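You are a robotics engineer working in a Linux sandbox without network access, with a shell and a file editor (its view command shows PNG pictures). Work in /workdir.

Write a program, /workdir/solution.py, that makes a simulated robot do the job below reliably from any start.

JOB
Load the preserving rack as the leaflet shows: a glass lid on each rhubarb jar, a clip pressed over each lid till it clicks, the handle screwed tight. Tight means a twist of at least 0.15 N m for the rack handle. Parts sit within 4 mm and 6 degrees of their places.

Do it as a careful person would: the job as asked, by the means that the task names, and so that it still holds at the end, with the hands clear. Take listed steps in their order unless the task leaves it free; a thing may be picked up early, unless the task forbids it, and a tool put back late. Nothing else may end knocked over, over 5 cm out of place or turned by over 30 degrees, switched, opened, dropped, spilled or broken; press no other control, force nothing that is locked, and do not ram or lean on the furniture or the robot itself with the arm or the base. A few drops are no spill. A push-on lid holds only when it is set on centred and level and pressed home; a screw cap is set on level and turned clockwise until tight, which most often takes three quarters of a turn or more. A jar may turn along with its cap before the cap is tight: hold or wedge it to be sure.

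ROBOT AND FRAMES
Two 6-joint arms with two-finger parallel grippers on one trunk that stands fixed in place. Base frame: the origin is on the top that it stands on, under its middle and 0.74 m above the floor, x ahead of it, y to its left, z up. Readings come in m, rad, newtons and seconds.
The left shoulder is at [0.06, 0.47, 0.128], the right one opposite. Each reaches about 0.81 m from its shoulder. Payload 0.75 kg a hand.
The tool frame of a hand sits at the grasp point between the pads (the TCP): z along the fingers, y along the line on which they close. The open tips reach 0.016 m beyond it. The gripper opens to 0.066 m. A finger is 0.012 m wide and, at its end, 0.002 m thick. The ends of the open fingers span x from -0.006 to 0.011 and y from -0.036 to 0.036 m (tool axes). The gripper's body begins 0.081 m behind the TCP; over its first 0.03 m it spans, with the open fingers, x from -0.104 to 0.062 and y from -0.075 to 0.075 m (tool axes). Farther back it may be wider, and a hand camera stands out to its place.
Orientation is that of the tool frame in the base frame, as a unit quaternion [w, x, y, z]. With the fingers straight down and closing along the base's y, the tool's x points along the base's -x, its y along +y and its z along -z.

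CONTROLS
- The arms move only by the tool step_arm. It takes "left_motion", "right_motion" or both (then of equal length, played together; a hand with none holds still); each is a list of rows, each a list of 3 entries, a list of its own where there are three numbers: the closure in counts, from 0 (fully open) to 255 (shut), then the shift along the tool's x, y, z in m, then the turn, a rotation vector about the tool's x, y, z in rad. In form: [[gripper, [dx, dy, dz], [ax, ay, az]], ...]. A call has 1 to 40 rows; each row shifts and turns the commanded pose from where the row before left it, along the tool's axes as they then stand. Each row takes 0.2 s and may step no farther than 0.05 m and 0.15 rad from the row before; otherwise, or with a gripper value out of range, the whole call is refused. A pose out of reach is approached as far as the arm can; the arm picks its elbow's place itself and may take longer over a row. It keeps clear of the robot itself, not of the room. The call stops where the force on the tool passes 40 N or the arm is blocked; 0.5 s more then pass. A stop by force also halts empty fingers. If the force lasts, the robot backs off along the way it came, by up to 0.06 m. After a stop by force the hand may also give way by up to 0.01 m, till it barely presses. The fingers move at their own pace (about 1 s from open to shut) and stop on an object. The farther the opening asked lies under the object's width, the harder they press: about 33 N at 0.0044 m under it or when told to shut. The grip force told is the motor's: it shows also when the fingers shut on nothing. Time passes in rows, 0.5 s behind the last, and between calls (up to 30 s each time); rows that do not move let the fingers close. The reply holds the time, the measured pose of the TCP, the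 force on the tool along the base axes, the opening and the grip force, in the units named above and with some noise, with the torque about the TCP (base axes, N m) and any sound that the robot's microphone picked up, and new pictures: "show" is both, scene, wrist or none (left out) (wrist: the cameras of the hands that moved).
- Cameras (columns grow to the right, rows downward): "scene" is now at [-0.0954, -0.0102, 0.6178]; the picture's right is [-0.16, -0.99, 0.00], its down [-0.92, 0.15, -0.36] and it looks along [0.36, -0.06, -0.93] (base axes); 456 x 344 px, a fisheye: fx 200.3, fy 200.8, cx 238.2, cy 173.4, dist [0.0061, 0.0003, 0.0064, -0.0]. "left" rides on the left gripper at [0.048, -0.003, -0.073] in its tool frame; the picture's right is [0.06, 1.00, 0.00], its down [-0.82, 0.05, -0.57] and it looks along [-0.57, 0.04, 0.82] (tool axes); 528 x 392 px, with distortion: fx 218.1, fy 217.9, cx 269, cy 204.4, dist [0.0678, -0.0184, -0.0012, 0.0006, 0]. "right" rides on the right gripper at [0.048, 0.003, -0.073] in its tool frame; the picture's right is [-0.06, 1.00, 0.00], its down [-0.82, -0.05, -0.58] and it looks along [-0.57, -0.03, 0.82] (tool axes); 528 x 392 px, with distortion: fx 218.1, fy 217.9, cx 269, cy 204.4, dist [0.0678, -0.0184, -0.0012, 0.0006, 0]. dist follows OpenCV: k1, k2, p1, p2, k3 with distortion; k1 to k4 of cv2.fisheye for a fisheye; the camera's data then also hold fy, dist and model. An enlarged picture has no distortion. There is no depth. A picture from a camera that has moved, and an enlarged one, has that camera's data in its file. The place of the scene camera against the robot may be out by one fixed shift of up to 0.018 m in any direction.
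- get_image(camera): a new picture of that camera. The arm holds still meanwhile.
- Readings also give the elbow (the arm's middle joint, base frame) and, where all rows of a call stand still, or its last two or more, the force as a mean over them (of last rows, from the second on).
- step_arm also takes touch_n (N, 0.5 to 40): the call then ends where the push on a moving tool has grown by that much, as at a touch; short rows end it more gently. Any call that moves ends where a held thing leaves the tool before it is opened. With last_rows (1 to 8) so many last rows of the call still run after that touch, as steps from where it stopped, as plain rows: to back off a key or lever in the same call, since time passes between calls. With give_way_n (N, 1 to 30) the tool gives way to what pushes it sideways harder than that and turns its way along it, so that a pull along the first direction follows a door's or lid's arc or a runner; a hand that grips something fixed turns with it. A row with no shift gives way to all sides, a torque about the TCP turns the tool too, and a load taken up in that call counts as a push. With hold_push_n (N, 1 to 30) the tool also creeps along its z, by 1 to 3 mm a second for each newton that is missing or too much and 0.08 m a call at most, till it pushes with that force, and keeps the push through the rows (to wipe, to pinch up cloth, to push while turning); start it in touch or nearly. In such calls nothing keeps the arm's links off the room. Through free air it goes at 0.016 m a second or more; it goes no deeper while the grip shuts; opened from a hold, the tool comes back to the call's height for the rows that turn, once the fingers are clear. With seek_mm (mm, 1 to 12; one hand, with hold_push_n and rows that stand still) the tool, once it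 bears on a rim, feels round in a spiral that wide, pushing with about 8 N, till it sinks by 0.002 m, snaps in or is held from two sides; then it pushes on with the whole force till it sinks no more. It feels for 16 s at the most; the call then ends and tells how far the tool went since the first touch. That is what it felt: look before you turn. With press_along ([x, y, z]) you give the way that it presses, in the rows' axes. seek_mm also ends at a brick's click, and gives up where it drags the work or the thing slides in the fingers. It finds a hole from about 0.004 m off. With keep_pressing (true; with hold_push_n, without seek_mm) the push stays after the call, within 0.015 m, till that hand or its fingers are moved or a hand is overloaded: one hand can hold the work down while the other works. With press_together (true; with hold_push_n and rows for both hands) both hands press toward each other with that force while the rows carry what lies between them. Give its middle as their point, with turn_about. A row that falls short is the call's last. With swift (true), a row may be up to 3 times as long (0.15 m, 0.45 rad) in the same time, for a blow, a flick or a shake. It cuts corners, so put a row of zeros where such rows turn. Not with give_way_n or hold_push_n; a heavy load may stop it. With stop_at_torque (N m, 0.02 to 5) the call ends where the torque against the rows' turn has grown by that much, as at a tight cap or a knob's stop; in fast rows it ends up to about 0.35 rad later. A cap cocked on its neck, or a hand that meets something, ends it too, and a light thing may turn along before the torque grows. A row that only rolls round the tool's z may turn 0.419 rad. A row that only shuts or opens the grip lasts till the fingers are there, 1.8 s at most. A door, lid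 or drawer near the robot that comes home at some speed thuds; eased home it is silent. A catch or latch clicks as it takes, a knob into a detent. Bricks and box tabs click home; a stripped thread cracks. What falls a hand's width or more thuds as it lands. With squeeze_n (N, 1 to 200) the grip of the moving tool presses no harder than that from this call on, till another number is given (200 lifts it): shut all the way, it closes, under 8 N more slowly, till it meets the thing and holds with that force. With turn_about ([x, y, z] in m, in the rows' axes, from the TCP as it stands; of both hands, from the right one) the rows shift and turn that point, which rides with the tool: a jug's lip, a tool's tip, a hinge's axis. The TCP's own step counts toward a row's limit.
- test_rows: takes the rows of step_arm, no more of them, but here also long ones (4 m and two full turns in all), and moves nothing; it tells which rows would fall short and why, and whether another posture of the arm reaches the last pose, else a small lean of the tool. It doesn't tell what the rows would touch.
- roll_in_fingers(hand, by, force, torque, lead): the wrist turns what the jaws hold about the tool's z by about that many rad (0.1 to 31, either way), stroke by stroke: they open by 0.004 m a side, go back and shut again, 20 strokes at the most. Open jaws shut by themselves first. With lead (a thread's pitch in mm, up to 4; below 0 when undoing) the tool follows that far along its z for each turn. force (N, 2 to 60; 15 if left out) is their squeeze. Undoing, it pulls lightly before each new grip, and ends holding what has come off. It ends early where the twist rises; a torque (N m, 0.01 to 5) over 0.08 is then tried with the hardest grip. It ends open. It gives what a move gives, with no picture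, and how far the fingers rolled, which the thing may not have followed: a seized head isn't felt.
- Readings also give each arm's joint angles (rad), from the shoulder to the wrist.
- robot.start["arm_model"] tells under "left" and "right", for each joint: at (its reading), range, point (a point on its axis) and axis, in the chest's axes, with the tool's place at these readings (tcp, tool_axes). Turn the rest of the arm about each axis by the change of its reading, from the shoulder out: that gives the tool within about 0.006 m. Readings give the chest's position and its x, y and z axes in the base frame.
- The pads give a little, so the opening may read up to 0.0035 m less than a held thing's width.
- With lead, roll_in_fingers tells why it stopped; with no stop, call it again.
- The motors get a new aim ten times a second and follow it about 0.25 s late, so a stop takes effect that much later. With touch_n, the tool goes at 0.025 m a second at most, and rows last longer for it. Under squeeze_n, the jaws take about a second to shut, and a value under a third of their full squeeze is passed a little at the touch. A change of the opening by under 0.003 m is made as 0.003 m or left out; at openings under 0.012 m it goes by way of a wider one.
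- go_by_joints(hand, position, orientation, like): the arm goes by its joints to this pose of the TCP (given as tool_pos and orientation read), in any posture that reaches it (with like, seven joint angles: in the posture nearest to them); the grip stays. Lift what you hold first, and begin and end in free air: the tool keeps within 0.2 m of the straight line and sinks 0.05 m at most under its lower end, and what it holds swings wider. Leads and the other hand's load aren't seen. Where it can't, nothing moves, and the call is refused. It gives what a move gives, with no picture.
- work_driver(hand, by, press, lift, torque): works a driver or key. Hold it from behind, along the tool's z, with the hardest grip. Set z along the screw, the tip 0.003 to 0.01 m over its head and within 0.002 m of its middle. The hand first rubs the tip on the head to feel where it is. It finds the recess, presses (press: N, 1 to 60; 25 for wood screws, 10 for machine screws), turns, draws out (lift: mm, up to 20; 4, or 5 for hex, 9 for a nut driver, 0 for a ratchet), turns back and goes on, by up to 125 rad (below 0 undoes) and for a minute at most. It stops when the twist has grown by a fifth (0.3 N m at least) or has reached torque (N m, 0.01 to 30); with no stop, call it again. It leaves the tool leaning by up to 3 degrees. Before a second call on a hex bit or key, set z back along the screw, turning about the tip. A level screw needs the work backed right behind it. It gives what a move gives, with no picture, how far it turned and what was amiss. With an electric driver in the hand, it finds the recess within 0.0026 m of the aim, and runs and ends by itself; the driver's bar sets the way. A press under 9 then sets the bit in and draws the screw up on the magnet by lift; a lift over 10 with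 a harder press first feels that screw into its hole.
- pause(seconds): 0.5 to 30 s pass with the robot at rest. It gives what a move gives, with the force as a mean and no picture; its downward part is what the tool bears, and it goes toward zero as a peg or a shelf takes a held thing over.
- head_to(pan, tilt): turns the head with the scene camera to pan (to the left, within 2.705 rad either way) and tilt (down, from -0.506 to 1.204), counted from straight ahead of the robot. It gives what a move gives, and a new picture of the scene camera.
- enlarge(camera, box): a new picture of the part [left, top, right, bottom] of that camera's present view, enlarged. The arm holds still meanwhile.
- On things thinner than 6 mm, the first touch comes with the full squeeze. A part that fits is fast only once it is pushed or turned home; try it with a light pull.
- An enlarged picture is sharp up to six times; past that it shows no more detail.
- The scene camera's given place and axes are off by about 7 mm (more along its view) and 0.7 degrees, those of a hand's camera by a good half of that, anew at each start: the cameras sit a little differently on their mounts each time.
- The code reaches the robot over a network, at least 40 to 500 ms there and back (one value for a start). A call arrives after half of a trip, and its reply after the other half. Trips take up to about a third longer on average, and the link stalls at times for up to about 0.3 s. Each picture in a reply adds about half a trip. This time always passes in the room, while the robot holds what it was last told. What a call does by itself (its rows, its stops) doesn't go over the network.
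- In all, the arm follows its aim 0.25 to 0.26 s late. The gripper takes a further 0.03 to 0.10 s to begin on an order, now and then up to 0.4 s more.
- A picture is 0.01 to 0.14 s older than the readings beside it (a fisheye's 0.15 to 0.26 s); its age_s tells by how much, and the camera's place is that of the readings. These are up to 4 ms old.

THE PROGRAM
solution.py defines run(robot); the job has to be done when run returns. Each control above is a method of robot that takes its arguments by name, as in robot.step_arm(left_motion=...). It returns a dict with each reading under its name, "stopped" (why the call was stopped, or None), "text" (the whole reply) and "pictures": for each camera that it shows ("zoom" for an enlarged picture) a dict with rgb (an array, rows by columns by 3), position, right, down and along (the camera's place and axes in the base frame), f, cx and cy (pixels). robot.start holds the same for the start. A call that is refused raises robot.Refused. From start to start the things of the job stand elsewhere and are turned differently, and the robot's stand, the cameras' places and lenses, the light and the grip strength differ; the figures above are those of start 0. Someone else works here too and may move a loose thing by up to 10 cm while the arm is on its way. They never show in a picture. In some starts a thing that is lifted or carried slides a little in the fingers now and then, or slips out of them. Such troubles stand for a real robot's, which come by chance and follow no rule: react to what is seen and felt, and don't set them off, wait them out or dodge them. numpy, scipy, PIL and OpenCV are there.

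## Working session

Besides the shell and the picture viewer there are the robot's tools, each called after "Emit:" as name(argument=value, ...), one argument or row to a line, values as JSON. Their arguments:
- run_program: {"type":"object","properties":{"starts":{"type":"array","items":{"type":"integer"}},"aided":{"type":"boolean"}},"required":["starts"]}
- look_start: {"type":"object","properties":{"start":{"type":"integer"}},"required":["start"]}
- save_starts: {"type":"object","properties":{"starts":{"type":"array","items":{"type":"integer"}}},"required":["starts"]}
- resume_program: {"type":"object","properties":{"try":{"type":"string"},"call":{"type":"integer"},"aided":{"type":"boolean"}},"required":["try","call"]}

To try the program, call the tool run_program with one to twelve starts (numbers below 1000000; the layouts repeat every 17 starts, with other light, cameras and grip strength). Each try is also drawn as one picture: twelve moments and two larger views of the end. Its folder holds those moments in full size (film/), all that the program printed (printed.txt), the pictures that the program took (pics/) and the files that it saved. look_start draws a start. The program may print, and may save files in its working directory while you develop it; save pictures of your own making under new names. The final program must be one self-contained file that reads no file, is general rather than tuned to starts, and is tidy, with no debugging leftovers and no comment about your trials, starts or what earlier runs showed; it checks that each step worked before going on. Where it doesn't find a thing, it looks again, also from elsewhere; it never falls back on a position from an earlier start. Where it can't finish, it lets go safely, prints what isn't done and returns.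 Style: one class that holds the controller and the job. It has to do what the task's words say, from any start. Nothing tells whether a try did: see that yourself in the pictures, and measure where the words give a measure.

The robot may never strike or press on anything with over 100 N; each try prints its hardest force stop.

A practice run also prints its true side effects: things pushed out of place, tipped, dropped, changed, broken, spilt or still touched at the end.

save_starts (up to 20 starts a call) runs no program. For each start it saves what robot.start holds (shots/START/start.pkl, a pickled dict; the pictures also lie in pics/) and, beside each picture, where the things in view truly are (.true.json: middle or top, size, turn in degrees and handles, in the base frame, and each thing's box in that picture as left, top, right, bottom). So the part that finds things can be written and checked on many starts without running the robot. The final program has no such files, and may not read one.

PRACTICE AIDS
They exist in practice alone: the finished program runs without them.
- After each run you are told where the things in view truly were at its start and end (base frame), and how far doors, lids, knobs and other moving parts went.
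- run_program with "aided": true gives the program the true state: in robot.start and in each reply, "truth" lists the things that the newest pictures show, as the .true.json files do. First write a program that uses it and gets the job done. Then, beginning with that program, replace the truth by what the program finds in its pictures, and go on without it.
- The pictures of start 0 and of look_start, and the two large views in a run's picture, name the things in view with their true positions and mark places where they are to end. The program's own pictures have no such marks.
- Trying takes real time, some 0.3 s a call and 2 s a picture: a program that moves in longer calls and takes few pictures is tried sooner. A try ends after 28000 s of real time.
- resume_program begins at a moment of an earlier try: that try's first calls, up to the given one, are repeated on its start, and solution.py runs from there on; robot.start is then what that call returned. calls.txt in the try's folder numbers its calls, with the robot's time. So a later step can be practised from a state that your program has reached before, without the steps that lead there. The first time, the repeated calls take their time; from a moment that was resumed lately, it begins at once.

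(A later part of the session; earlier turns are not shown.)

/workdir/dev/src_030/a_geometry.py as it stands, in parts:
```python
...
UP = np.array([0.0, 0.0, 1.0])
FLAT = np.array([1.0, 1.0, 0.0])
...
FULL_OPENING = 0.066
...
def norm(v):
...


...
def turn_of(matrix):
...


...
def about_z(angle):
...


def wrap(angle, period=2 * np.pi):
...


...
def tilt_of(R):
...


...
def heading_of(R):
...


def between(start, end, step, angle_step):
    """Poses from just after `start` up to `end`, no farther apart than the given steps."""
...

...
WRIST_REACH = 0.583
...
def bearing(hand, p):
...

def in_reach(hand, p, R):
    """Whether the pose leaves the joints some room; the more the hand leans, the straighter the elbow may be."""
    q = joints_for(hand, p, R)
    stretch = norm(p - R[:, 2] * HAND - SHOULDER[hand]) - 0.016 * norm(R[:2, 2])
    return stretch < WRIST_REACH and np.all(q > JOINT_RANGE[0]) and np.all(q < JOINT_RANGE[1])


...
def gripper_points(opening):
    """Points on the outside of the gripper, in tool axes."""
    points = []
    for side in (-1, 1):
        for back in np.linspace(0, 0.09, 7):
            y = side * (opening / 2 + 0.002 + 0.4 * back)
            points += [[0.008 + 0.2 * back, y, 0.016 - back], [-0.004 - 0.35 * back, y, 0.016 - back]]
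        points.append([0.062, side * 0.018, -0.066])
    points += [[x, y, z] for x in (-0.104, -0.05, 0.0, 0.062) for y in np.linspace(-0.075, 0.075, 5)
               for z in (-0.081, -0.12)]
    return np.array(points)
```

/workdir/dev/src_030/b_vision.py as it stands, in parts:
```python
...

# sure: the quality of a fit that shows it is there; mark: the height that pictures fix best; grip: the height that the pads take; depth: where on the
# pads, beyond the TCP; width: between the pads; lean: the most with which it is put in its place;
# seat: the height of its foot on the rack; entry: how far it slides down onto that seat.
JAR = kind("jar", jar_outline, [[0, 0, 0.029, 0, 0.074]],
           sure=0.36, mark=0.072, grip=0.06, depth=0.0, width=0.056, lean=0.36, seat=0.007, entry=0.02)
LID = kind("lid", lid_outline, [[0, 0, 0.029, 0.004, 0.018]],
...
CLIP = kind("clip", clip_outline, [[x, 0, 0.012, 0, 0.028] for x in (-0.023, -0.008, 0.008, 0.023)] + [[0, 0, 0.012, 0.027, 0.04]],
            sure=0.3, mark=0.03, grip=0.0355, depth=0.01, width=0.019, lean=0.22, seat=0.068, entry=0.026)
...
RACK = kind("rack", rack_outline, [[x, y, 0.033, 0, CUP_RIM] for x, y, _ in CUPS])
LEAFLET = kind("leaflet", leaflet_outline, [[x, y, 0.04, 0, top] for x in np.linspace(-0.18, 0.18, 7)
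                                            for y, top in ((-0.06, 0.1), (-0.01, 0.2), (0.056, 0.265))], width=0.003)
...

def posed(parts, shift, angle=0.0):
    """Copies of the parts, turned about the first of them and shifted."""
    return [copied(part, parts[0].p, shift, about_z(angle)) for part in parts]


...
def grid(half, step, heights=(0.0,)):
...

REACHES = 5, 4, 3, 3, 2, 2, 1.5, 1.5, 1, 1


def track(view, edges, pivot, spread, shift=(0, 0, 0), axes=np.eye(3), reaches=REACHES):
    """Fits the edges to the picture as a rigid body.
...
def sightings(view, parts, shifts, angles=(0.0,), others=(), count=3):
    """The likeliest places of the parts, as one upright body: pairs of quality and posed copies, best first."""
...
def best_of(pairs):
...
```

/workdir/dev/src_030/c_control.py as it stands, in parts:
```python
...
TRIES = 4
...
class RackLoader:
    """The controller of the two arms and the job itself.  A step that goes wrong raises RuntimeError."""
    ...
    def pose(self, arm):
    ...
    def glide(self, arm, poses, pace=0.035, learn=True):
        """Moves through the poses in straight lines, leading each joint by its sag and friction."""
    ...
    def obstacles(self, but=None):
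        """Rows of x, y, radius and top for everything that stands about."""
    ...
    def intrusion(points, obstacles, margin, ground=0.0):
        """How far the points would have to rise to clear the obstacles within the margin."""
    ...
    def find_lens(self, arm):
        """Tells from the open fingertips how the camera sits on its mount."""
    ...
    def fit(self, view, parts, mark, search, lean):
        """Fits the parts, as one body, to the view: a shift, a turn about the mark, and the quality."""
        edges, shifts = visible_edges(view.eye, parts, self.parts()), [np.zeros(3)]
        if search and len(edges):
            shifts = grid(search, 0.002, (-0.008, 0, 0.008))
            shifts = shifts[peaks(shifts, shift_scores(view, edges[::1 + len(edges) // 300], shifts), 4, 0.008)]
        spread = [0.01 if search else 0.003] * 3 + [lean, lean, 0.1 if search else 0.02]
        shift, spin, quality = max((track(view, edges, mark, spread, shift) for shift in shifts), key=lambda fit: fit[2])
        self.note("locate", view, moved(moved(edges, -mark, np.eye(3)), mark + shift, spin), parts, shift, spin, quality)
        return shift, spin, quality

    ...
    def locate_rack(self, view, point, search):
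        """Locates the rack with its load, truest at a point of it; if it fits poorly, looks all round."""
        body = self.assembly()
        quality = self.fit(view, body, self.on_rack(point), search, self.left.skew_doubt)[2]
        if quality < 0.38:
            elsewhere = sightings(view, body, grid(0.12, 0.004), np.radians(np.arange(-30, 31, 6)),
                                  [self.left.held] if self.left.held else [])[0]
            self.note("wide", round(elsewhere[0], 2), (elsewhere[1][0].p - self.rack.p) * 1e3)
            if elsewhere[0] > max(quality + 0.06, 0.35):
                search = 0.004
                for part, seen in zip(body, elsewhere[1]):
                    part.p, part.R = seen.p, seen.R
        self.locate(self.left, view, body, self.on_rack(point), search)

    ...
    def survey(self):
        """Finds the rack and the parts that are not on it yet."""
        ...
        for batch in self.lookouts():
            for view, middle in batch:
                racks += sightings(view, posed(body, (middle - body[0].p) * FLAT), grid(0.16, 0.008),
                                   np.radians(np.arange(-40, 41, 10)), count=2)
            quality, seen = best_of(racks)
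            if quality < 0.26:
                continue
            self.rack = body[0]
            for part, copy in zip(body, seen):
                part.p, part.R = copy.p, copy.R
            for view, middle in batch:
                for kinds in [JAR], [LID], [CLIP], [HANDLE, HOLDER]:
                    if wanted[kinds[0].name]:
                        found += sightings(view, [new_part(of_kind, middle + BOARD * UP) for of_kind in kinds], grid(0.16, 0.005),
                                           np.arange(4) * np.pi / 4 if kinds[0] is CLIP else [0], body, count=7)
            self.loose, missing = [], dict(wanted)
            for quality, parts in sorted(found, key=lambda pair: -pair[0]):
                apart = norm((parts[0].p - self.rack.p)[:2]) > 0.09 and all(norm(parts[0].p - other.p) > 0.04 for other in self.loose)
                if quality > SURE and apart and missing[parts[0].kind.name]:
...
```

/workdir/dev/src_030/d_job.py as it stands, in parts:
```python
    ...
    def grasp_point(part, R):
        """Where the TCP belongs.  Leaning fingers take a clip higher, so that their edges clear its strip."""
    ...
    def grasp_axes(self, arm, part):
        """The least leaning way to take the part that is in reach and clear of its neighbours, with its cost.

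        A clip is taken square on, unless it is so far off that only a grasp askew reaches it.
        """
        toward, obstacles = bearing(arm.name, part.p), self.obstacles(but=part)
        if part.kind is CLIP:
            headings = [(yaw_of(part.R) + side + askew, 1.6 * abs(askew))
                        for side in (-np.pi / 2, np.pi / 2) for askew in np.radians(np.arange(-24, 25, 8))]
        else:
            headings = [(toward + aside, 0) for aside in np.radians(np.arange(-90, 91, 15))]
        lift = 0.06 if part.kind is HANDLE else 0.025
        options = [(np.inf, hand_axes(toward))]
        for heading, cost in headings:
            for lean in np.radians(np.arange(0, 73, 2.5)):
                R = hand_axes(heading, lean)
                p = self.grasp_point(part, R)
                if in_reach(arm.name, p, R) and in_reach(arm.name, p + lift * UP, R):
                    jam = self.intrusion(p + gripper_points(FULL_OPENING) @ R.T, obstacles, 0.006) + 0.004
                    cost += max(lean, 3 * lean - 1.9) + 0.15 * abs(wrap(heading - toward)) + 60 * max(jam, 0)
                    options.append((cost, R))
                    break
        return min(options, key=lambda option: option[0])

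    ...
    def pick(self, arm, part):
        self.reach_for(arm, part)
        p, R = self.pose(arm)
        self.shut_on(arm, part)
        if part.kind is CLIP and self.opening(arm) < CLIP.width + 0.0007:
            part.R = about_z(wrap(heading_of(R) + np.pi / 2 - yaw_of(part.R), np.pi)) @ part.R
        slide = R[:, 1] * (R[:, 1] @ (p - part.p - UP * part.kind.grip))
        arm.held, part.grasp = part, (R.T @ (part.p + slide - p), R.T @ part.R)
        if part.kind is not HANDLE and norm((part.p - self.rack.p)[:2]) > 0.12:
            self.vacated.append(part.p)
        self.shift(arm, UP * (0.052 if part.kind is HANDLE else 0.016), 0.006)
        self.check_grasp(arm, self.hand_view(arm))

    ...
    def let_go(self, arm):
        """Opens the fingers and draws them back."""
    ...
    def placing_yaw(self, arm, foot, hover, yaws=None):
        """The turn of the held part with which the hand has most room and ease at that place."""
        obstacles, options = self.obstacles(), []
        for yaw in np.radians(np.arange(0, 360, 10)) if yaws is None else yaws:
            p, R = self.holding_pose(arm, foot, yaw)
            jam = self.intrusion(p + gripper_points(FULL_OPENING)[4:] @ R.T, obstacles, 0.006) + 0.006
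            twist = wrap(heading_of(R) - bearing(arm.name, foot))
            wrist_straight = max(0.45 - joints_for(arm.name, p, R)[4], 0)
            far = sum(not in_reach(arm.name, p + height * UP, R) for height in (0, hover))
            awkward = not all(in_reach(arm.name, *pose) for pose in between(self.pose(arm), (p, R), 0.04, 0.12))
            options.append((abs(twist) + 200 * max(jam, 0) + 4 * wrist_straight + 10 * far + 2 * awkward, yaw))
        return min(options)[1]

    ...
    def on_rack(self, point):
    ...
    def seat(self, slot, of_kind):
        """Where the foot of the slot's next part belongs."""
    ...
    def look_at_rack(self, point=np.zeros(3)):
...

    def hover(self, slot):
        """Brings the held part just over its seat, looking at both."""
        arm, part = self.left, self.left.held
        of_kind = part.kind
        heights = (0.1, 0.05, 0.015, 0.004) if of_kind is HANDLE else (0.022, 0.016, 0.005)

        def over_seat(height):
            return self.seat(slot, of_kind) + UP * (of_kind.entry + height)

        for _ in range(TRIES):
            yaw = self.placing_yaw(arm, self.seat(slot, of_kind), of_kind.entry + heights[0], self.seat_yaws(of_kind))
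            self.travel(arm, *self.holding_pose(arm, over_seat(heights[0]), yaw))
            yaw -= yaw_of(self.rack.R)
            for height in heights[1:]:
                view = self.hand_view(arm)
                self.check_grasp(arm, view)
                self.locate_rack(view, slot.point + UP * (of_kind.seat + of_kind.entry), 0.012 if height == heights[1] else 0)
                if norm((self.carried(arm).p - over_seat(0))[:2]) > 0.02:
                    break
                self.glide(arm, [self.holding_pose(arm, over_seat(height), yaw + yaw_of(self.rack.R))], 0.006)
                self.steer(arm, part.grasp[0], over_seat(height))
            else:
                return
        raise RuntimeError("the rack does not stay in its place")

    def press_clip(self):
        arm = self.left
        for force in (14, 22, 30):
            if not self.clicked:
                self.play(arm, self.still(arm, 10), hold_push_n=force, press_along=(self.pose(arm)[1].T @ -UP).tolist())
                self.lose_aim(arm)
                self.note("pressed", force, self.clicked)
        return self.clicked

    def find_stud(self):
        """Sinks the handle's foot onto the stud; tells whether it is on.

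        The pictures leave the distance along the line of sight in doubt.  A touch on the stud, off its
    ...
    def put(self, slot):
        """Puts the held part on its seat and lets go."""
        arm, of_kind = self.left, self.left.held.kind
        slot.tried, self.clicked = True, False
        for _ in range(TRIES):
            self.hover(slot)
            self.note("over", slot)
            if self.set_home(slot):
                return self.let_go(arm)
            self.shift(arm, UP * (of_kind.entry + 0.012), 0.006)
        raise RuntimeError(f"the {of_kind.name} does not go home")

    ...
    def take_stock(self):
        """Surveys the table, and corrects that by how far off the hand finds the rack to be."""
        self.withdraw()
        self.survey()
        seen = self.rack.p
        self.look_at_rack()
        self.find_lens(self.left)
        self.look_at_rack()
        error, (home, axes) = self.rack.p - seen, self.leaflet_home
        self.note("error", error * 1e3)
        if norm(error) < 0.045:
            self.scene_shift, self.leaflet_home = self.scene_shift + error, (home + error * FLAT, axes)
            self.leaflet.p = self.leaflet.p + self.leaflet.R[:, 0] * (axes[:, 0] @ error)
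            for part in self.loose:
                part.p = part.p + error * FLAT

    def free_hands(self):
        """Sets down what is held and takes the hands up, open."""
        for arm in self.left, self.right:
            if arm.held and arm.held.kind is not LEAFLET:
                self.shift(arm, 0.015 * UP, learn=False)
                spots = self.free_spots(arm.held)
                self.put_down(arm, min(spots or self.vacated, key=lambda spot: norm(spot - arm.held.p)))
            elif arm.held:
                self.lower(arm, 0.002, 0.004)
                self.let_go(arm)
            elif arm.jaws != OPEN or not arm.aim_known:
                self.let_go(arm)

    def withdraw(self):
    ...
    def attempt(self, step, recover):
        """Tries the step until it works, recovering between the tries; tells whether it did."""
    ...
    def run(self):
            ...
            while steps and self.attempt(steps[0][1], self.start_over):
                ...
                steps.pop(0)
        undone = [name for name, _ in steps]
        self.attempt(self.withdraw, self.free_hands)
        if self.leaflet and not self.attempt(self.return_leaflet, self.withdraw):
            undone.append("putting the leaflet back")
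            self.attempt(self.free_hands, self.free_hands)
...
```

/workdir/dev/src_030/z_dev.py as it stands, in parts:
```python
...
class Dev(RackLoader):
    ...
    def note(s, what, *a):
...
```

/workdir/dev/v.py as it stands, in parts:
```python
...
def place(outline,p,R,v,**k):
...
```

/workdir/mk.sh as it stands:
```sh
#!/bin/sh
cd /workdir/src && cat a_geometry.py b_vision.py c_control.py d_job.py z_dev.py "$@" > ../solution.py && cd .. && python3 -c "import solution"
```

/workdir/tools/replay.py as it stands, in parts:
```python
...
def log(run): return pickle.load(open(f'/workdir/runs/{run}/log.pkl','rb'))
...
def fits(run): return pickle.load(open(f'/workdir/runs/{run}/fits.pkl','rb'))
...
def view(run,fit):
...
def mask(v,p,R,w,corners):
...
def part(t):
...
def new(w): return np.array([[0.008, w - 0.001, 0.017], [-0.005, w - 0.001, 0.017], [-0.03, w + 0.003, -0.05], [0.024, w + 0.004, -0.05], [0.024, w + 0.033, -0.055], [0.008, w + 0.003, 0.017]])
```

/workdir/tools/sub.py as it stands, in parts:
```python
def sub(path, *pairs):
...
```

```bash
cd /workdir; r=030_start89; n=$(grep TROUBLE runs/$r/notes.txt | head -1 | cut -d' ' -f1); awk -v a=$((n-12)) -v b=$((n+1)) '$1>=a && $1<=b' runs/$r/notes.txt | cut -c1-175; echo;  r=030_start77; n=$(grep TROUBLE runs/$r/notes.txt | grep "held up" | head -1 | cut -d' ' -f1); grep TROUBLE runs/$r/notes.txt; awk -v a=$((n-8)) -v b=$((n+1)) '$1>=a && $1<=b' runs/$r/notes.txt | cut -c1-175
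```

```text
533   glide l [-0.6  0.6 -7.1] err [ 0.8 -0.4  2.5] trim [  0.8   5.6 -15.7   0.7   9.7  -1.5] F [ 11.8 -14.5   4.2]
534   glide l [-0.8  0.4 -5. ] err [ 0.9 -0.5  4.9] trim [  0.8   5.6 -15.7   0.7   9.7  -1.5] F [ 6.8 -7.5  6.2]
534 lowered 4.9
535 pressed 14 False
536 TEXT heard: snap
536 pressed 22 True
538   glide l [-4.1  0.7 44.8] err [  0.4   3.8 -17.5] trim [ -3.7 -20.1 -27.9  -6.   20.8   0.4] F [-9.4  8.4 -5.7]
540   glide l [ 1.4 -3.9 11.9] err [-0.5  0.3 -0.2] trim [ 1.3 -0.7 -5.4 -3.3  1.1 -1. ] F [ 16.  -16.    4.3]
542 locate rack shift [-0.2  0.2  0.3] turn [-0.2  0.   0.1] q 0.46 skew [-2.4  1.1 -0. ]
542 locate rack shift [-0.2  0.2  0.3] turn [-0.2  0.   0.1] q 0.46 skew [-2.4  1.1 -0. ]
542 locate clip shift [-0.2 -1.2  4.5] turn [ 1.2 -0.2  0.7] q 0.56 skew [-2.3  1.1 -0. ]
542 inspect clip [-0.2 -1.2  4.5] [-0.5 -0.6  2. ] [1.2 0.7] 0.56 true [0.442, 0.093] foot 0.068 yaw -150.0 tilt 0
543 DONE clip 4 t 853
544 TEXT left hand out of reach, approached as far as the arm can: row 4 (row 4: joint 6 at its end (1 is at the shoulder); short by 0.013 m and 0.07 rad)
545 TROUBLE the left hand does not get there ['load', 'take', 'pick', 'reach_for', 'travel', 'glide', 'glide']

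75 TROUBLE the jar is not where it was ['load', 'take', 'pick', 'reach_for', 'locate']
99 TROUBLE the left hand is held up ['load', 'take', 'bring_near', 'pick', 'reach_for', 'steer']
91 lens 0.55 [-4.3 -0.9  0.2]
92   glide l [-1.8 -3.2  9.8] err [-1.   0.7  3. ] trim [-2.8  9.1 -9.1  0.2  6.4 -5.2] F [ 2.5 -3.6 -4.3]
93 locate rack shift [-0.2  0.4  0.2] turn [ 0.2  0.2 -0.1] q 0.51 skew [ 3.5 -1.8  0. ]
93 locate rack shift [-0.2  0.4  0.2] turn [ 0.2  0.2 -0.1] q 0.51 skew [ 3.5 -1.8  0. ]
93 error [-4.5 -2.1  6.4]
94   glide l [ 277.7 -229.   -32.8] err [ 0.  -1.1  0.6] trim [  2.8   4.2 -13.6  -6.2  10.    3.6] F [  1.7 -25.8   4.2]
95 locate jar shift [ 4.7 -0.1  4.7] turn [-0.4  0.3  0.9] q 0.51 skew [ 3.5 -1.9  0. ]
96   glide l [ 13.5   9.6 -33.5] err [ 2.4 -4.7 12.4] trim [ 6.4 17.7 -5.8  0.3 15.8 13.7] F [  1.4 -16.2  15.8]
97 locate jar shift [-0.3 -0.2 -0.5] turn [0.  0.4 0. ] q 0.50 skew [ 3.7 -1.7  0. ]
98   glide l [ -2.2   4.5 -24.3] err [ 3.2 -2.1 24.3] trim [ 7.7 50.   0.4  7.1 23.6 28.1] F [ -0.9 -16.4  27.9]
99   glide l [ -3.2   2.1 -24.3] err [ 1.8 -0.7 25.4] trim [  0.6  46.2 -11.1   2.9  17.8   9.4] F [  1.5 -17.9  13.2]
99 TROUBLE the left hand is held up ['load', 'take', 'bring_near', 'pick', 'reach_for', 'steer']
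100   glide r [ 2.2  0.7 -1.2] err [ 1.1 -0.2 -1.3] trim [ 0.7 -3.8 -1.7 -0.   5.   2.4] F [-10.2  -0.7  -6.1]
```

```bash
cd /workdir; python3 - <<'E'
import sys; sys.path.insert(0,'tools')
import replay as r, numpy as np, solution as S
L=r.log('030_start89')
for i in list(range(505,546,4))+[541,542,543,544]:
    e=L[i][2]
    if 'left_tool_pos' in e: print(i+1,L[i][0],np.round(e['left_joint angles'],2),np.round(e['left_tool_pos'],3))
L=r.log('030_start77')
for i in (92,93,95,97,98):
    e=L[i][2]
    if 'left_tool_pos' in e: print(i+1,np.round(e['left_joint angles'],2),np.round(e['left_tool_pos'],3),e['left_orientation'])
for t in L[96][2]['truth']: print(t['name'],t['centre'],t['yaw'])
E
awk '$1>=60 && $1<=90' runs/030_start77/notes.txt | grep -v glide | cut -c1-150 | head -30; awk '$1>=505 && $1<=527' runs/030_start89/notes.txt | cut -c1-100 | grep -v "locate"
```

```text
506 step_arm [ 0.3  0.4  0.   2.   1.8  0.4 -2.2] [0.5 0.2 0.1]
510 step_arm [ 0.3  0.4  0.   2.   1.9  0.4 -2.3] [0.5 0.2 0. ]
518 step_arm [ 0.5  0.8  0.   0.9 -0.1  1.4 -0.3] [0.6 0.2 0.1]
522 step_arm [ 0.5  0.8  0.   0.9 -0.1  1.4 -0.3] [0.6 0.2 0.1]
530 step_arm [ 0.8  0.7  0.   0.9 -0.   1.5  2.9] [0.4 0.1 0.1]
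534 step_arm [ 0.8  0.7  0.   1.  -0.   1.5  2.9] [0.4 0.1 0.1]
538 step_arm [ 0.8  0.6  0.   0.9 -0.   1.5  2.9] [0.4 0.1 0.1]
546 step_arm [ 0.8  0.6  0.   1.  -0.   1.5  3.1] [0.4 0.1 0.2]
543 step_arm [ 0.8  0.6  0.   0.9 -0.   1.5  2.9] [0.4 0.1 0.2]
544 step_arm [ 0.8  0.6  0.   1.  -0.   1.5  3.1] [0.4 0.1 0.2]
545 step_arm [ 0.8  0.6  0.   1.  -0.   1.5  3.1] [0.4 0.1 0.2]
94 [ 1.5  0.9  0.   0.5 -0.   1.4  0.3] [ 0.1 -0.1  0.1] [0.111, 0.561, 0.813, -0.106]
96 [ 1.5  0.8  0.   0.6 -0.   1.3  0.3] [ 0.1 -0.2  0.1] [0.134, 0.551, 0.813, -0.134]
98 [ 1.5  0.8  0.   0.7 -0.   1.2  0.3] [ 0.1 -0.2  0.1] [0.136, 0.547, 0.814, -0.143]
99 [ 1.5  0.8  0.   0.8 -0.   1.1  0.3] [ 0.1 -0.2  0.1] [0.149, 0.541, 0.812, -0.163]
preserving rack [0.329, 0.122, 0.014] 47.0
rhubarb jar [0.115, -0.172, 0.047] 50.0
glass lid [0.586, 0.14, 0.018] 44.0
rhubarb jar [0.328, 0.185, 0.045] 37.0
glass lid [0.645, 0.212, 0.018] 44.0
rhubarb jar [0.216, -0.215, 0.047] 63.0
glass lid [0.52, 0.209, 0.018] 44.0
rhubarb jar [0.309, -0.156, 0.047] 30.0
glass lid [0.579, 0.28, 0.018] 44.0
spring clip [0.74, 0.261, 0.029] 48.0
spring clip [0.697, 0.306, 0.029] 39.0
spring clip [0.654, 0.351, 0.029] 46.0
spring clip [0.611, 0.395, 0.029] 41.0
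rack handle [0.059, -0.137, 0.08] 38.0
jar board [0.193, -0.145, 0.025] 38.0
60 held jar shift [-0.4  0.  -0.1] turn [-0.1 -0.5  0. ] q 0.51 skew [ 3.5 -1.6  0. ]
60 locate rack shift [-0.5 -0.   0.2] turn [-0.1  0.3 -0. ] q 0.53 skew [ 3.5 -1.6  0. ]
60 locate rack shift [-0.5 -0.   0.2] turn [-0.1  0.3 -0. ] q 0.53 skew [ 3.5 -1.6  0. ]
64 over jar [ 0.1 -0.9 23. ] tilt 0.6
69 lowered 1.7
72 locate rack shift [ 0.  -0.2  0.4] turn [ 0.1 -0.  -0.2] q 0.48 skew [ 3.6 -1.7  0. ]
72 locate rack shift [ 0.  -0.2  0.4] turn [ 0.1 -0.  -0.2] q 0.48 skew [ 3.6 -1.7  0. ]
72 locate jar shift [ 0.9 -0.4  0.7] turn [0.7 0.6 0.1] q 0.49 skew [ 3.6 -1.8  0. ]
72 inspect jar [ 0.9 -0.4  0.7] [ 0.9 -0.4  0.7] [  0.9 -30.6] 0.49 true [0.328, 0.185] foot 0.007 yaw 37.0 tilt 0
73 DONE jar 1 t 170
75 locate jar shift [-18.7 -22.1  13. ] turn [-0.   0.1 -0. ] q 0.05 skew [ 3.6 -1.8  0. ]
75 TROUBLE the jar is not where it was ['load', 'take', 'pick', 'reach_for', 'locate']
88   found lid 0.67 [585.5 151.8   8.1]
88   found lid 0.63 [577.5 289.5   8.7]
88   found lid 0.62 [520.  218.8   8.3]
88   found lid 0.60 [644.5 222.8   7.9]
88   found clip 0.60 [651.1 359.5   9.6]
88   found clip 0.60 [694.8 316.2   9.1]
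88   found clip 0.59 [739.4 273.2   8. ]
88   found clip 0.58 [609.8 403.9   8.2]
88   found handle 0.45 [  67.5 -121.9    8.4]
88   found jar 0.43 [ 315.1 -142.1    6.5]
88   found jar 0.43 [ 222.6 -200.5    7.4]
88   found jar 0.38 [ 122.6 -159.1    6.3]
88 survey 0.44 [335.3 133.   -6.9] {'jar': 0, 'lid': 0, 'clip': 0, 'handle': 0}
90 locate rack shift [-4.6 -2.1  6.1] turn [ 0.1 -0.   2.9] q 0.48 skew [ 3.6 -1.8  0. ]
90 locate rack shift [-4.6 -2.1  6.1] turn [ 0.1 -0.   2.9] q 0.48 skew [ 3.6 -1.8  0. ]
505   glide l [ 0.1  0.2 -2.8] err [0.1 0.2 1. ] trim [-0.  -1.9 -3.5  2.   2.2 -2.4] F [-1.   0.   
506   glide l [-0.1 -0.2 -3.5] err [0.6 0.2 1.1] trim [-0.  -1.9 -3.5  2.   2.2 -2.4] F [ 1.3 -1.6  
507   glide l [-0.6 -0.2 -3.6] err [0.8 0.3 1.5] trim [-0.  -1.9 -3.5  2.   2.2 -2.4] F [ 0.2 -1.2  
508   glide l [-0.8 -0.3 -4. ] err [1.1 0.3 3.8] trim [-0.  -1.9 -3.5  2.   2.2 -2.4] F [-0.2  0.6  
509   glide l [-1.1 -0.3 -6.3] err [1.2 0.2 5.9] trim [-0.  -1.9 -3.5  2.   2.2 -2.4] F [-1.5  1.3  
509 lowered -4.5
511   glide l [-33.4  14.2  26.5] err [0.4 0.1 0.1] trim [-2.1 -3.7 -0.8 -4.8 -2.8  2. ] F [10.5 -5.
513   glide l [ 41.1 -15.2  34.2] err [ 0.1 -0.2  1.3] trim [ 0.3  3.1 -8.1  1.   7.  -2.4] F [-16.2
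515   glide l [ 12.7   7.6 -32.8] err [-0.5  0.1  0.5] trim [  0.7   5.7 -11.2  -0.4   7.5  -1. ] F 
518   glide l [ 0.  -1.7 -7.6] err [ 0.2  0.  -0.2] trim [ 2.1  3.7 -8.1 -4.5  5.2  0. ] F [ 2.7 -1.
519   glide l [ -0.2  -0.  -12.8] err [-0.2 -0.2 -1.2] trim [ 2.3  1.7 -8.6 -4.3  5.6  0.3] F [ 3.7 
520   glide l [0.2 0.2 1.2] err [ 0.5 -0.7  0.1] trim [ 2.9 -0.1 -4.8 -2.2  3.8 -1.4] F [-17.2   9.7
521 grip clip 0.0189 0.0
522   glide l [ 0.  0. 16.] err [ 0.3 -0.1 -0.4] trim [ 0.6 -0.3 -6.7  0.2  6.5  1.3] F [ 0.  -0.1 -
523 held clip shift [-2.2  0.3  1.8] turn [-0.1 -2.2  0.1] q 0.45 skew [-2.8  1.8 -0. ]
525   glide l [  15.7 -167.3   90.2] err [ 0.1 -0.1  0.4] trim [ 1.3  0.2 -4.9 -1.5  3.8 -3.7] F [-3
526 held clip shift [-1.1  0.3  0.8] turn [-0.2 -0.1 -0.1] q 0.53 skew [-2.8  1.8 -0. ]
527   glide l [-1.7 -1.7 -7.8] err [ 0.   0.4 -1.5] trim [ 0.9 -0.6 -9.8 -2.7  7.7 -2.5] F [ 17.4 -1Traceback (most recent call last):
  File "<stdin>", line 11, in <module>
KeyError: 'yaw'
```

```bash
cd /workdir; python3 - <<'E'
import sys,glob; sys.path.insert(0,'tools')
import replay as r, numpy as np, solution as S, cv2
np.set_printoptions(precision=3)
F=[f for f in r.fits('030_start77') if f[0]==97][0]
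parts=[r.part(t) for t in F[5]]
class R0: start=r.log('030_start77')[95][2]
s=S.RackLoader(R0); s.loose=parts
jar=min(parts,key=lambda p:S.norm(p.p-F[4][0][1])); print(jar.p)
for arm in s.left,s.right:
    c,R=s.grasp_axes(arm,jar); p=s.grasp_point(jar,R); pts=p+S.gripper_points(0.066)@R.T
    print(arm.name,c,np.degrees(S.heading_of(R)),np.degrees(S.tilt_of(-R)),s.intrusion(pts,s.obstacles(but=jar),0.006))
    h=[q for q in parts if q.kind is S.HANDLE][0]; print(h.p, R.T@(h.p+0.141*S.UP-p))
for f in sorted(glob.glob('runs/0[23]*/log.pkl')):
    run=f.split('/')[1]; P=[t['centre'] for e in r.log(run) for t in e[2].get('truth') or [] if t['name']=='preserving rack']
    r.log.cache_clear()
    if P:
        P=np.array(P); d=S.norm(P-P[0]).max()
        if d>0.012: print(run,P[0],P[-1],round(d,3))
cv2.imwrite('view/a.png',cv2.imread('runs/030_start77/v097_locate_jar.jpg'))
E
```

```text
[ 0.123 -0.161  0.011]
left 0.4319689898685965 -69.30022259532016 22.500000000000004 -0.03254060059977715
[ 0.063 -0.124  0.008] [ 0.022 -0.043 -0.094]
right 0.1570796326794896 18.478006303809547 0.0 -0.055045268774645495
[ 0.063 -0.124  0.008] [ 0.045  0.054 -0.078]
023_start34 [0.358 0.12  0.014] [0.303 0.114 0.014] 0.056
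023_start37 [0.374 0.111 0.014] [0.434 0.059 0.014] 0.079
023_start39 [0.338 0.11  0.014] [0.361 0.051 0.014] 0.104
023_start40 [0.334 0.105 0.014] [0.271 0.086 0.014] 0.066
```

View /workdir/view/a.png

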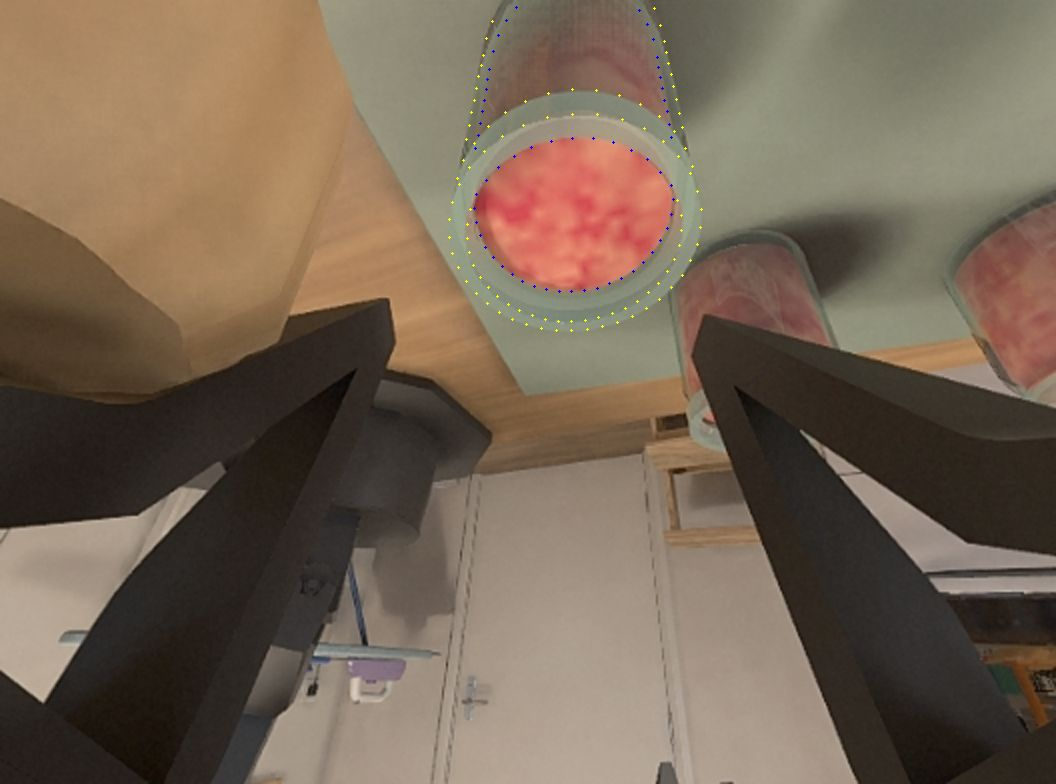

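```bash
cd /workdir; ls runs | grep 023; tail -12 runs/023_start37/solution.py | cut -c1-200; for r in 023_start34 023_start37 023_start39 023_start40; do python3 - $r <<'E'
import sys; sys.path.insert(0,'tools')
import replay as r, numpy as np
run=sys.argv[1]; last=None
for i,e in enumerate(r.log(run)):
    for t in e[2].get('truth') or []:
        if t['name']=='preserving rack':
            c=np.array(t['centre'])
            if last is not None and np.linalg.norm(c-last)>0.008: print(run,i+1,e[0],last,c,e[2].get('left_tool_pos'))
            last=c
E
done | head -20; grep -c . runs/023_start37/notes.txt; grep -E "TROUBLE|DONE" runs/023_start37/notes.txt | head -20 | cut -c1-120
```

```text
023_start34
023_start37
023_start38
023_start39
023_start40
    def save(s): pickle.dump(s.log, open('log.pkl', 'wb')); pickle.dump(s.marks, open('marks.pkl', 'wb')); pickle.dump(s.fits, open('fits.pkl', 'wb'))
    def mark(s, name):
        s.marks[name] = (len(s.log), dumps({k: v for k, v in s.__dict__.items() if k not in ('robot', 'now', 'log', 'text', 'marks', 'truth', 'fits')}))
    def restore(s, blob): s.__dict__.update(loads(blob))
    def true(s, part):
        T = [t for t in s.truth if NAMES.get(t['name']) is part.kind]
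        if not T: return ''
        t = min(T, key=lambda t: norm(np.array(t['centre'][:2]) - part.p[:2])); return 'true %s foot %s yaw %s tilt %s' % (t['centre'][:2], t['foot_top_z'][0], t['yaw'], t['tilt'])
def run(robot):
    s = Dev(robot)
    try: s.run()
    finally: s.save()
023_start34 720 step_arm [0.4 0.1 0. ] [0.3 0.1 0. ] [0.3526, 0.0997, 0.1447]
023_start37 664 step_arm [0.4 0.1 0. ] [0.3 0.1 0. ] [0.3689, 0.1003, 0.1462]
023_start37 727 step_arm [0.3 0.1 0. ] [0.4 0.1 0. ] [0.3399, 0.125, 0.1479]
023_start37 791 step_arm [0.4 0.1 0. ] [0.4 0.  0. ] [0.3783, 0.0868, 0.1544]
023_start37 847 step_arm [0.4 0.  0. ] [0.4 0.1 0. ] [0.3866, 0.0537, 0.1524]
023_start39 714 step_arm [0.3 0.1 0. ] [0.4 0.1 0. ] [0.3623, 0.1134, 0.1457]
023_start39 793 step_arm [0.4 0.1 0. ] [0.4 0.  0. ] [0.3932, 0.0648, 0.1513]
023_start39 849 step_arm [0.4 0.  0. ] [0.4 0.1 0. ] [0.3676, 0.0044, 0.1473]
023_start40 763 step_arm [0.3 0.1 0. ] [0.3 0.1 0. ] [0.3651, 0.1135, 0.1344]
023_start40 809 step_arm [0.3 0.1 0. ] [0.3 0.1 0. ] [0.3432, 0.0615, 0.1524]
023_start40 810 step_arm [0.3 0.1 0. ] [0.3 0.1 0. ] [0.3428, 0.0604, 0.1511]
023_start40 811 step_arm [0.3 0.1 0. ] [0.3 0.1 0. ] [0.3721, 0.0771, 0.1506]
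023_start40 857 step_arm [0.3 0.1 0. ] [0.3 0.1 0. ] [0.3264, 0.0345, 0.1507]
023_start40 905 step_arm [0.3 0.1 0. ] [0.3 0.1 0. ] [0.2934, 0.0491, 0.148]
1020
46 DONE finding the parts t 107
80 DONE jar 1 t 150
105 DONE jar 2 t 187
160 DONE jar 3 t 267
207 DONE jar 4 t 340
239 DONE lid 1 t 380
270 DONE lid 2 t 421
296 DONE lid 3 t 455
319 DONE lid 4 t 486
354 DONE clip 1 t 536
420 DONE clip 2 t 644
481 DONE clip 3 t 731
543 DONE clip 4 t 815
602 DONE setting the handle on t 884
665 TROUBLE the fingers missed the handle ['screw_handle', 'shut_on']
728 TROUBLE the fingers missed the handle ['screw_handle', 'shut_on']
792 TROUBLE the fingers missed the handle ['screw_handle', 'shut_on']
848 TROUBLE the fingers missed the handle ['screw_handle', 'shut_on']
860 TROUBLE the fingers missed the leaflet ['return_leaflet', 'move_leaflet', 'shut_on']
862 TROUBLE it found no way there; nothing moved ['free_hands', 'let_go', 'fix_aim', 'call', 'call', 'call', '_answer']
```

```bash
cd /workdir/src; python3 - <<'E'
import sys; sys.path.insert(0,'../tools')
from sub import sub
sub('a_geometry.py',
'''    points += [[x, y, z] for x in (-0.104, -0.05, 0.0, 0.062) for y in np.linspace(-0.075, 0.075, 5)
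               for z in (-0.081, -0.12)]
''','''    points += [[x, y, z] for x in np.linspace(-0.104, 0.062, 7) for y in np.linspace(-0.075, 0.075, 6) for z in (-0.081, -0.12)]
''',
'''def in_reach(hand, p, R):''','''def in_reach(hand, p, R, slack=0.0):''',
'''stretch < WRIST_REACH and''','''stretch < WRIST_REACH + slack and''')
sub('b_vision.py',
'''REACHES = 5, 4, 3, 3, 2, 2, 1.5, 1.5, 1, 1
''','''# How far from its supposed place an edge is sought, in pixels, round by round.
REACHES = 5, 4, 3, 3, 2, 2, 1.5, 1.5, 1, 1
FAR_REACHES = 10, 10, 8, 8, 6, 6, 5, 4, *REACHES
''',
'''# sure: the quality of a fit that shows it is there; mark: the height that pictures fix best; grip: the height that the pads take; depth: where on the
# pads, beyond the TCP; width: between the pads; lean: the most with which it is put in its place;
# seat: the height of its foot on the rack; entry: how far it slides down onto that seat.
''','''# sure: the quality of a fit that shows it is there; mark: the height that pictures fix best;
# grip: the height that the pads take; depth: where on the pads, beyond the TCP; width: between the pads;
# lean: the most with which it is put in its place; seat: the height of its foot on the rack;
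# entry: how far it slides down onto that seat.
''',
'''def posed(parts, shift, angle=0.0):''','''def adopt(parts, copies):
    for part, copy in zip(parts, copies):
        part.p, part.R = copy.p, copy.R


def posed(parts, shift, angle=0.0):''')
sub('c_control.py',
'''        shift, spin, quality = max((track(view, edges, mark, spread, shift) for shift in shifts), key=lambda fit: fit[2])
''','''        schedules = [REACHES, FAR_REACHES] if search and parts[0].kind is RACK else [REACHES]
        shift, spin, quality = max((track(view, edges, mark, spread, shift, reaches=reaches)
                                    for shift in shifts for reaches in schedules), key=lambda fit: fit[2])
''',
'''            elsewhere = sightings(view, body, grid(0.12, 0.004), np.radians(np.arange(-30, 31, 6)),
                                  [self.left.held] if self.left.held else [])[0]
            self.note("wide", round(elsewhere[0], 2), (elsewhere[1][0].p - self.rack.p) * 1e3)
            if elsewhere[0] > max(quality + 0.06, 0.35):
                search = 0.004
                for part, seen in zip(body, elsewhere[1]):
                    part.p, part.R = seen.p, seen.R
''','''            places = [(max(quality + 0.06, 0.35), posed(body, 0), search)]
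            for _, seen in sightings(view, body, grid(0.12, 0.004), np.radians(np.arange(-30, 31, 6)),
                                     [self.left.held] if self.left.held else []):
                adopt(body, seen)
                places.append((self.fit(view, body, self.on_rack(point), 0.008, self.left.skew_doubt)[2], seen, 0.008))
            _, seen, search = best_of(places)
            adopt(body, seen)
            self.note("wide", [round(place[0], 2) for place in places], (self.rack.p - places[0][1][0].p) * 1e3)
''',
'''            for part, copy in zip(body, seen):
                part.p, part.R = copy.p, copy.R
''','''            adopt(body, seen)
''',
'''TILES = ''','''# A clip slides away from the arm as it is pressed, so it is aimed this much short of the lid's middle.
CLIP_DRIFT = 0.0013

TILES = ''')
sub('d_job.py',
'''gripper_points(FULL_OPENING)[4:] @''','''gripper_points(FULL_OPENING) @''',
'''            twist = wrap(heading_of(R) - bearing(arm.name, foot))
''','''            twist = abs(wrap(heading_of(R) - bearing(arm.name, foot)))
''',
'''            far = sum(not in_reach(arm.name, p + height * UP, R) for height in (0, hover))
            awkward = not all(in_reach(arm.name, *pose) for pose in between(self.pose(arm), (p, R), 0.04, 0.12))
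            options.append((abs(twist) + 200 * max(jam, 0) + 4 * wrist_straight + 10 * far + 2 * awkward, yaw))
''','''            far = sum(cost for slack, cost in ((0, 1), (0.012, 9)) for height in (0, hover)
                      if not in_reach(arm.name, p + height * UP, R, slack))
            awkward = not all(in_reach(arm.name, *pose) for pose in between(self.pose(arm), (p, R), 0.04, 0.12))
            options.append((max(twist, 3 * twist - 3) + 200 * max(jam, 0) + 4 * wrist_straight + far + 2 * awkward, yaw))
''',
'''        arm.held, part.grasp = part, (R.T @ (part.p + slide - p), R.T @ part.R)
''','''        arm.held, part.grasp, self.clicked = part, (R.T @ (part.p + slide - p), R.T @ part.R), False
''',
'''    def hover(self, slot):
        """Brings the held part just over its seat, looking at both."""
''','''    def hover(self, slot, short):
        """Brings the held part just over its seat, or that much short of it, looking at both."""
''',
'''            return self.seat(slot, of_kind) + UP * (of_kind.entry + height)
''','''            return self.seat(slot, of_kind) + about_z(heading_of(self.pose(arm)[1])) @ [-short, 0, of_kind.entry + height]
''',
'''    def press_clip(self):
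        arm = self.left
''','''    def press_clip(self):
        """Presses harder and harder; tells whether the clip clicked, which it may do as the hand eases off."""
        arm = self.left
''',
'''                self.note("pressed", force, self.clicked)
''','''                self.note("pressed", force, self.clicked)
        pressed, R = self.pose(arm)
        for rise in np.arange(1, 8) * 0.004:
            if not self.clicked and self.pose(arm)[0][2] < pressed[2] + 0.007:
                self.glide(arm, [(pressed + rise * UP, R)], 0.004, learn=False)
''',
'''        slot.tried, self.clicked = True, False
        for _ in range(TRIES):
            self.hover(slot)
''','''        slot.tried = True
        for share in 1, 2, 0, 3:
            self.hover(slot, share * CLIP_DRIFT * (of_kind is CLIP))
''',
'''        """Surveys the table, and corrects that by how far off the hand finds the rack to be."""
        self.withdraw()
        self.survey()
        seen = self.rack.p
        self.look_at_rack()
        self.find_lens(self.left)
        self.look_at_rack()
        error, (home, axes) = self.rack.p - seen, self.leaflet_home
        self.note("error", error * 1e3)
        if norm(error) < 0.045:
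            self.scene_shift, self.leaflet_home = self.scene_shift + error, (home + error * FLAT, axes)
            self.leaflet.p = self.leaflet.p + self.leaflet.R[:, 0] * (axes[:, 0] @ error)
            for part in self.loose:
                part.p = part.p + error * FLAT
''','''        """Surveys the table, and corrects that by how far off the hand finds the rack to be.

        A large error may mean that the rack was moved meanwhile, so it has to show twice.
        """
        error, (home, axes) = np.zeros(3), self.leaflet_home
        for _ in range(TRIES):
            self.withdraw()
            self.survey()
            seen = self.rack.p
            self.look_at_rack()
            self.find_lens(self.left)
            self.look_at_rack()
            before, error = error, self.rack.p - seen
            self.note("error", error * 1e3)
            if min(norm(error), norm(error - before)) < 0.035:
                break
        self.scene_shift, self.leaflet_home = self.scene_shift + error, (home + error * FLAT, axes)
        self.leaflet.p = self.leaflet.p + self.leaflet.R[:, 0] * (axes[:, 0] @ error)
        for part in self.loose:
            part.p = part.p + error * FLAT
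''',
'''            if arm.held and arm.held.kind is not LEAFLET:
''','''            if arm.held and arm.held.kind is CLIP and self.clicked:
                self.let_go(arm)
            elif arm.held and arm.held.kind is not LEAFLET:
''',
'''        self.attempt(self.withdraw, self.free_hands)
        if self.leaflet and not self.attempt(self.return_leaflet, self.withdraw):
''','''        free = self.attempt(self.withdraw, self.free_hands)
        if self.leaflet and not (free and self.attempt(self.return_leaflet, self.withdraw)):
''')
E
cd ..; ./mk.sh t5.py; cat tools/fake.py | head -50
```

```text
"""kinematic stand-in for the robot, to catch exceptions before a real try"""
import sys,pickle,copy,os,json,numpy as np
sys.path.insert(0,'/workdir'); import solution as S
from scipy.spatial.transform import Rotation
class Fake:
    Refused=type('R',(Exception,),{})
    def __init__(s,n):
        s.start=pickle.load(open(f'/workdir/shots/{n}/start.pkl','rb')); s.start['truth']=json.load(open(f'/workdir/shots/{n}/pics/000_scene.true.json'))['things']; s.r=dict(s.start); s.P={}; s.t=0; s.screw=0
        for h in('left','right'):
            w,x,y,z=s.r[h+'_orientation']; s.P[h]=(np.array(s.r[h+'_tool_pos']),Rotation.from_quat([x,y,z,w]).as_matrix())
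        s.P0=dict(s.P); s.bad=[]
    def reply(s,text=''):
        r=dict(s.r); r.update(stopped=None,text=text,pictures={},time_s=s.t); r['left_wrist_torque']=[0,0,np.clip(s.screw-24,.05,.6)]
        for h,(p,R) in s.P.items():
            x,y,z,w=Rotation.from_matrix(R).as_quat(); r[h+'_tool_pos']=p.tolist(); r[h+'_orientation']=[w,x,y,z]
            r[h+'_joint angles']=np.insert(S.joints_for(h,p,R)*([-1,1,1,-1,1,-1] if h=='left' else 1),2,0).tolist()
        return r
    def go_by_joints(s,hand,position,orientation): s.P[hand]=(np.array(position),s.P[hand][1]); return s.reply()
    def step_arm(s,**k):
        for h in s.P:
            for g,d,w in k.get(h+'_motion',[]):
                assert np.linalg.norm(d)<=.05 and (np.linalg.norm(w)<=.15 or not np.any(d) and abs(w[2])<=.419)
                p,R=s.P[h]; s.P[h]=(p+R@d,R@S.turn(w)); s.r[h+"_opening"]=s.width if g==255 else .066*(1-g/255); s.t+=.2
                if g==255 and not np.any(d): s.screw+=w[2]
                if not S.in_reach(h,*s.P[h]): s.bad.append((round(s.t),h,s.P[h][0].round(2),S.joints_for(h,*s.P[h]).round(1)))
        s.t+=.7
        return s.reply('heard: snap' if 'hold_push_n' in k else '')
    def head_to(s,**k): return s.reply()
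    def enlarge(s,camera,box): return dict(text="",stopped=None,pictures={"zoom":s.get_image(camera)['pictures'][camera]})
    def get_image(s,camera):
        pic=dict(s.start['pictures'][camera])
        if camera in s.P:
            p0,R0=s.P0[camera]; p,R=s.P[camera]; M=R@R0.T; pic['position']=p+M@(pic['position']-p0)
            for k in('right','down','along'): pic[k]=M@pic[k]
        return dict(text='',stopped=None,pictures={camera:pic})
if __name__=='__main__':
    os.makedirs('/tmp/fake',exist_ok=True); os.chdir('/tmp/fake'); C=S.RackLoader
    F=Fake(sys.argv[1]); F.width=.003; S.joint_lag=lambda h,q:(np.zeros(6),np.zeros(6))
    def wrapm(name,before=None,after=None):
        f=getattr(C,name)
        def g(s,*a,**k):
            x=before(s,*a) if before else None; r=f(s,*a,**k)
            return after(s,x,r) if after else r
        setattr(C,name,g)
    wrapm('shut_on',lambda s,arm,part:setattr(F,'width',part.kind.width))
    wrapm('fit',None,lambda s,x,r:(np.zeros(3),np.eye(3),.5))
    def keep(s,*a): return [(p,p.p) for p in s.loose]
    def back(s,x,r):
        for p,v in x: p.p=v
    wrapm('locate_held',lambda s,arm,v:(arm.held,arm.held.grasp),lambda s,x,r:setattr(x[0],'grasp',x[1]) or True)
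```

```bash
cd /workdir; cat > /tmp/t90.py <<'E'
import sys,time; sys.path.insert(0,'/workdir/tools')
from replay import *
run='030_start90'
for f in [f for f in fits(run) if f[1]=='locate'][::2]:
    v=view(run,f); p,R=f[9]; mask(v,p,R,0.033,new(0.033))
    class R0: start=log(run)[f[0]-2][2]
    s=S.RackLoader(R0); s.rack=part(f[4][0]); s.note=lambda w,*a: print(w,*a) if w=='wide' else None
    t=time.time(); s.locate_rack(v,S.CUP_RIM*S.UP,0.03); print(s.rack.p*1e3,np.degrees(S.turn_of(s.left.skew)),round(time.time()-t,1))
E
python3 /tmp/t90.py; timeout 500 python3 tools/fake.py 3 2>&1 | tail -12 | cut -c1-200
```

```text
wide [0.35, np.float64(0.41), np.float64(0.32), np.float64(0.16)] [45.   9.9  2.8]
[343.4 112.3  -4.3] [-3.6 -1.4 -0. ] 3.6
wide [np.float64(0.42), np.float64(0.41), np.float64(0.2), np.float64(0.31)] [0. 0. 0.]
[341.8 110.4  -3.6] [-4.2 -2.  -0. ] 4.2
wide [0.35, np.float64(0.42), np.float64(0.22), np.float64(0.24)] [37.9  2.4  3.8]
[342.5 110.9  -3.7] [-4.  -1.9 -0. ] 3.8
wide [0.35, np.float64(0.22), np.float64(0.17), np.float64(0.4)] [33.5  4.1 -1.4]
[342.2 110.8  -3.6] [-3.9 -1.9 -0. ] 4.0
At 725 s: the handle does not go home.
At 810 s: the handle does not go home.
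At 896 s: the handle does not go home.
At 981 s: the handle does not go home.
Not done: setting the handle on, screwing the handle tight.
time 1063.4000000000717 29 rows out of reach [(67, 'left', array([ 0.2, -0.1,  0.1]), array([-1.2,  0.8,  0.6,  0. ,  1.7,  0. ])), (67, 'left', array([ 0.2, -0.1,  0.1]), array([-1.2,  0.8,  0.6,  0.
```

```bash
cd /workdir; ./mk.sh t5.py; cp -r src dev/src_031
```

```text
(no output)
```

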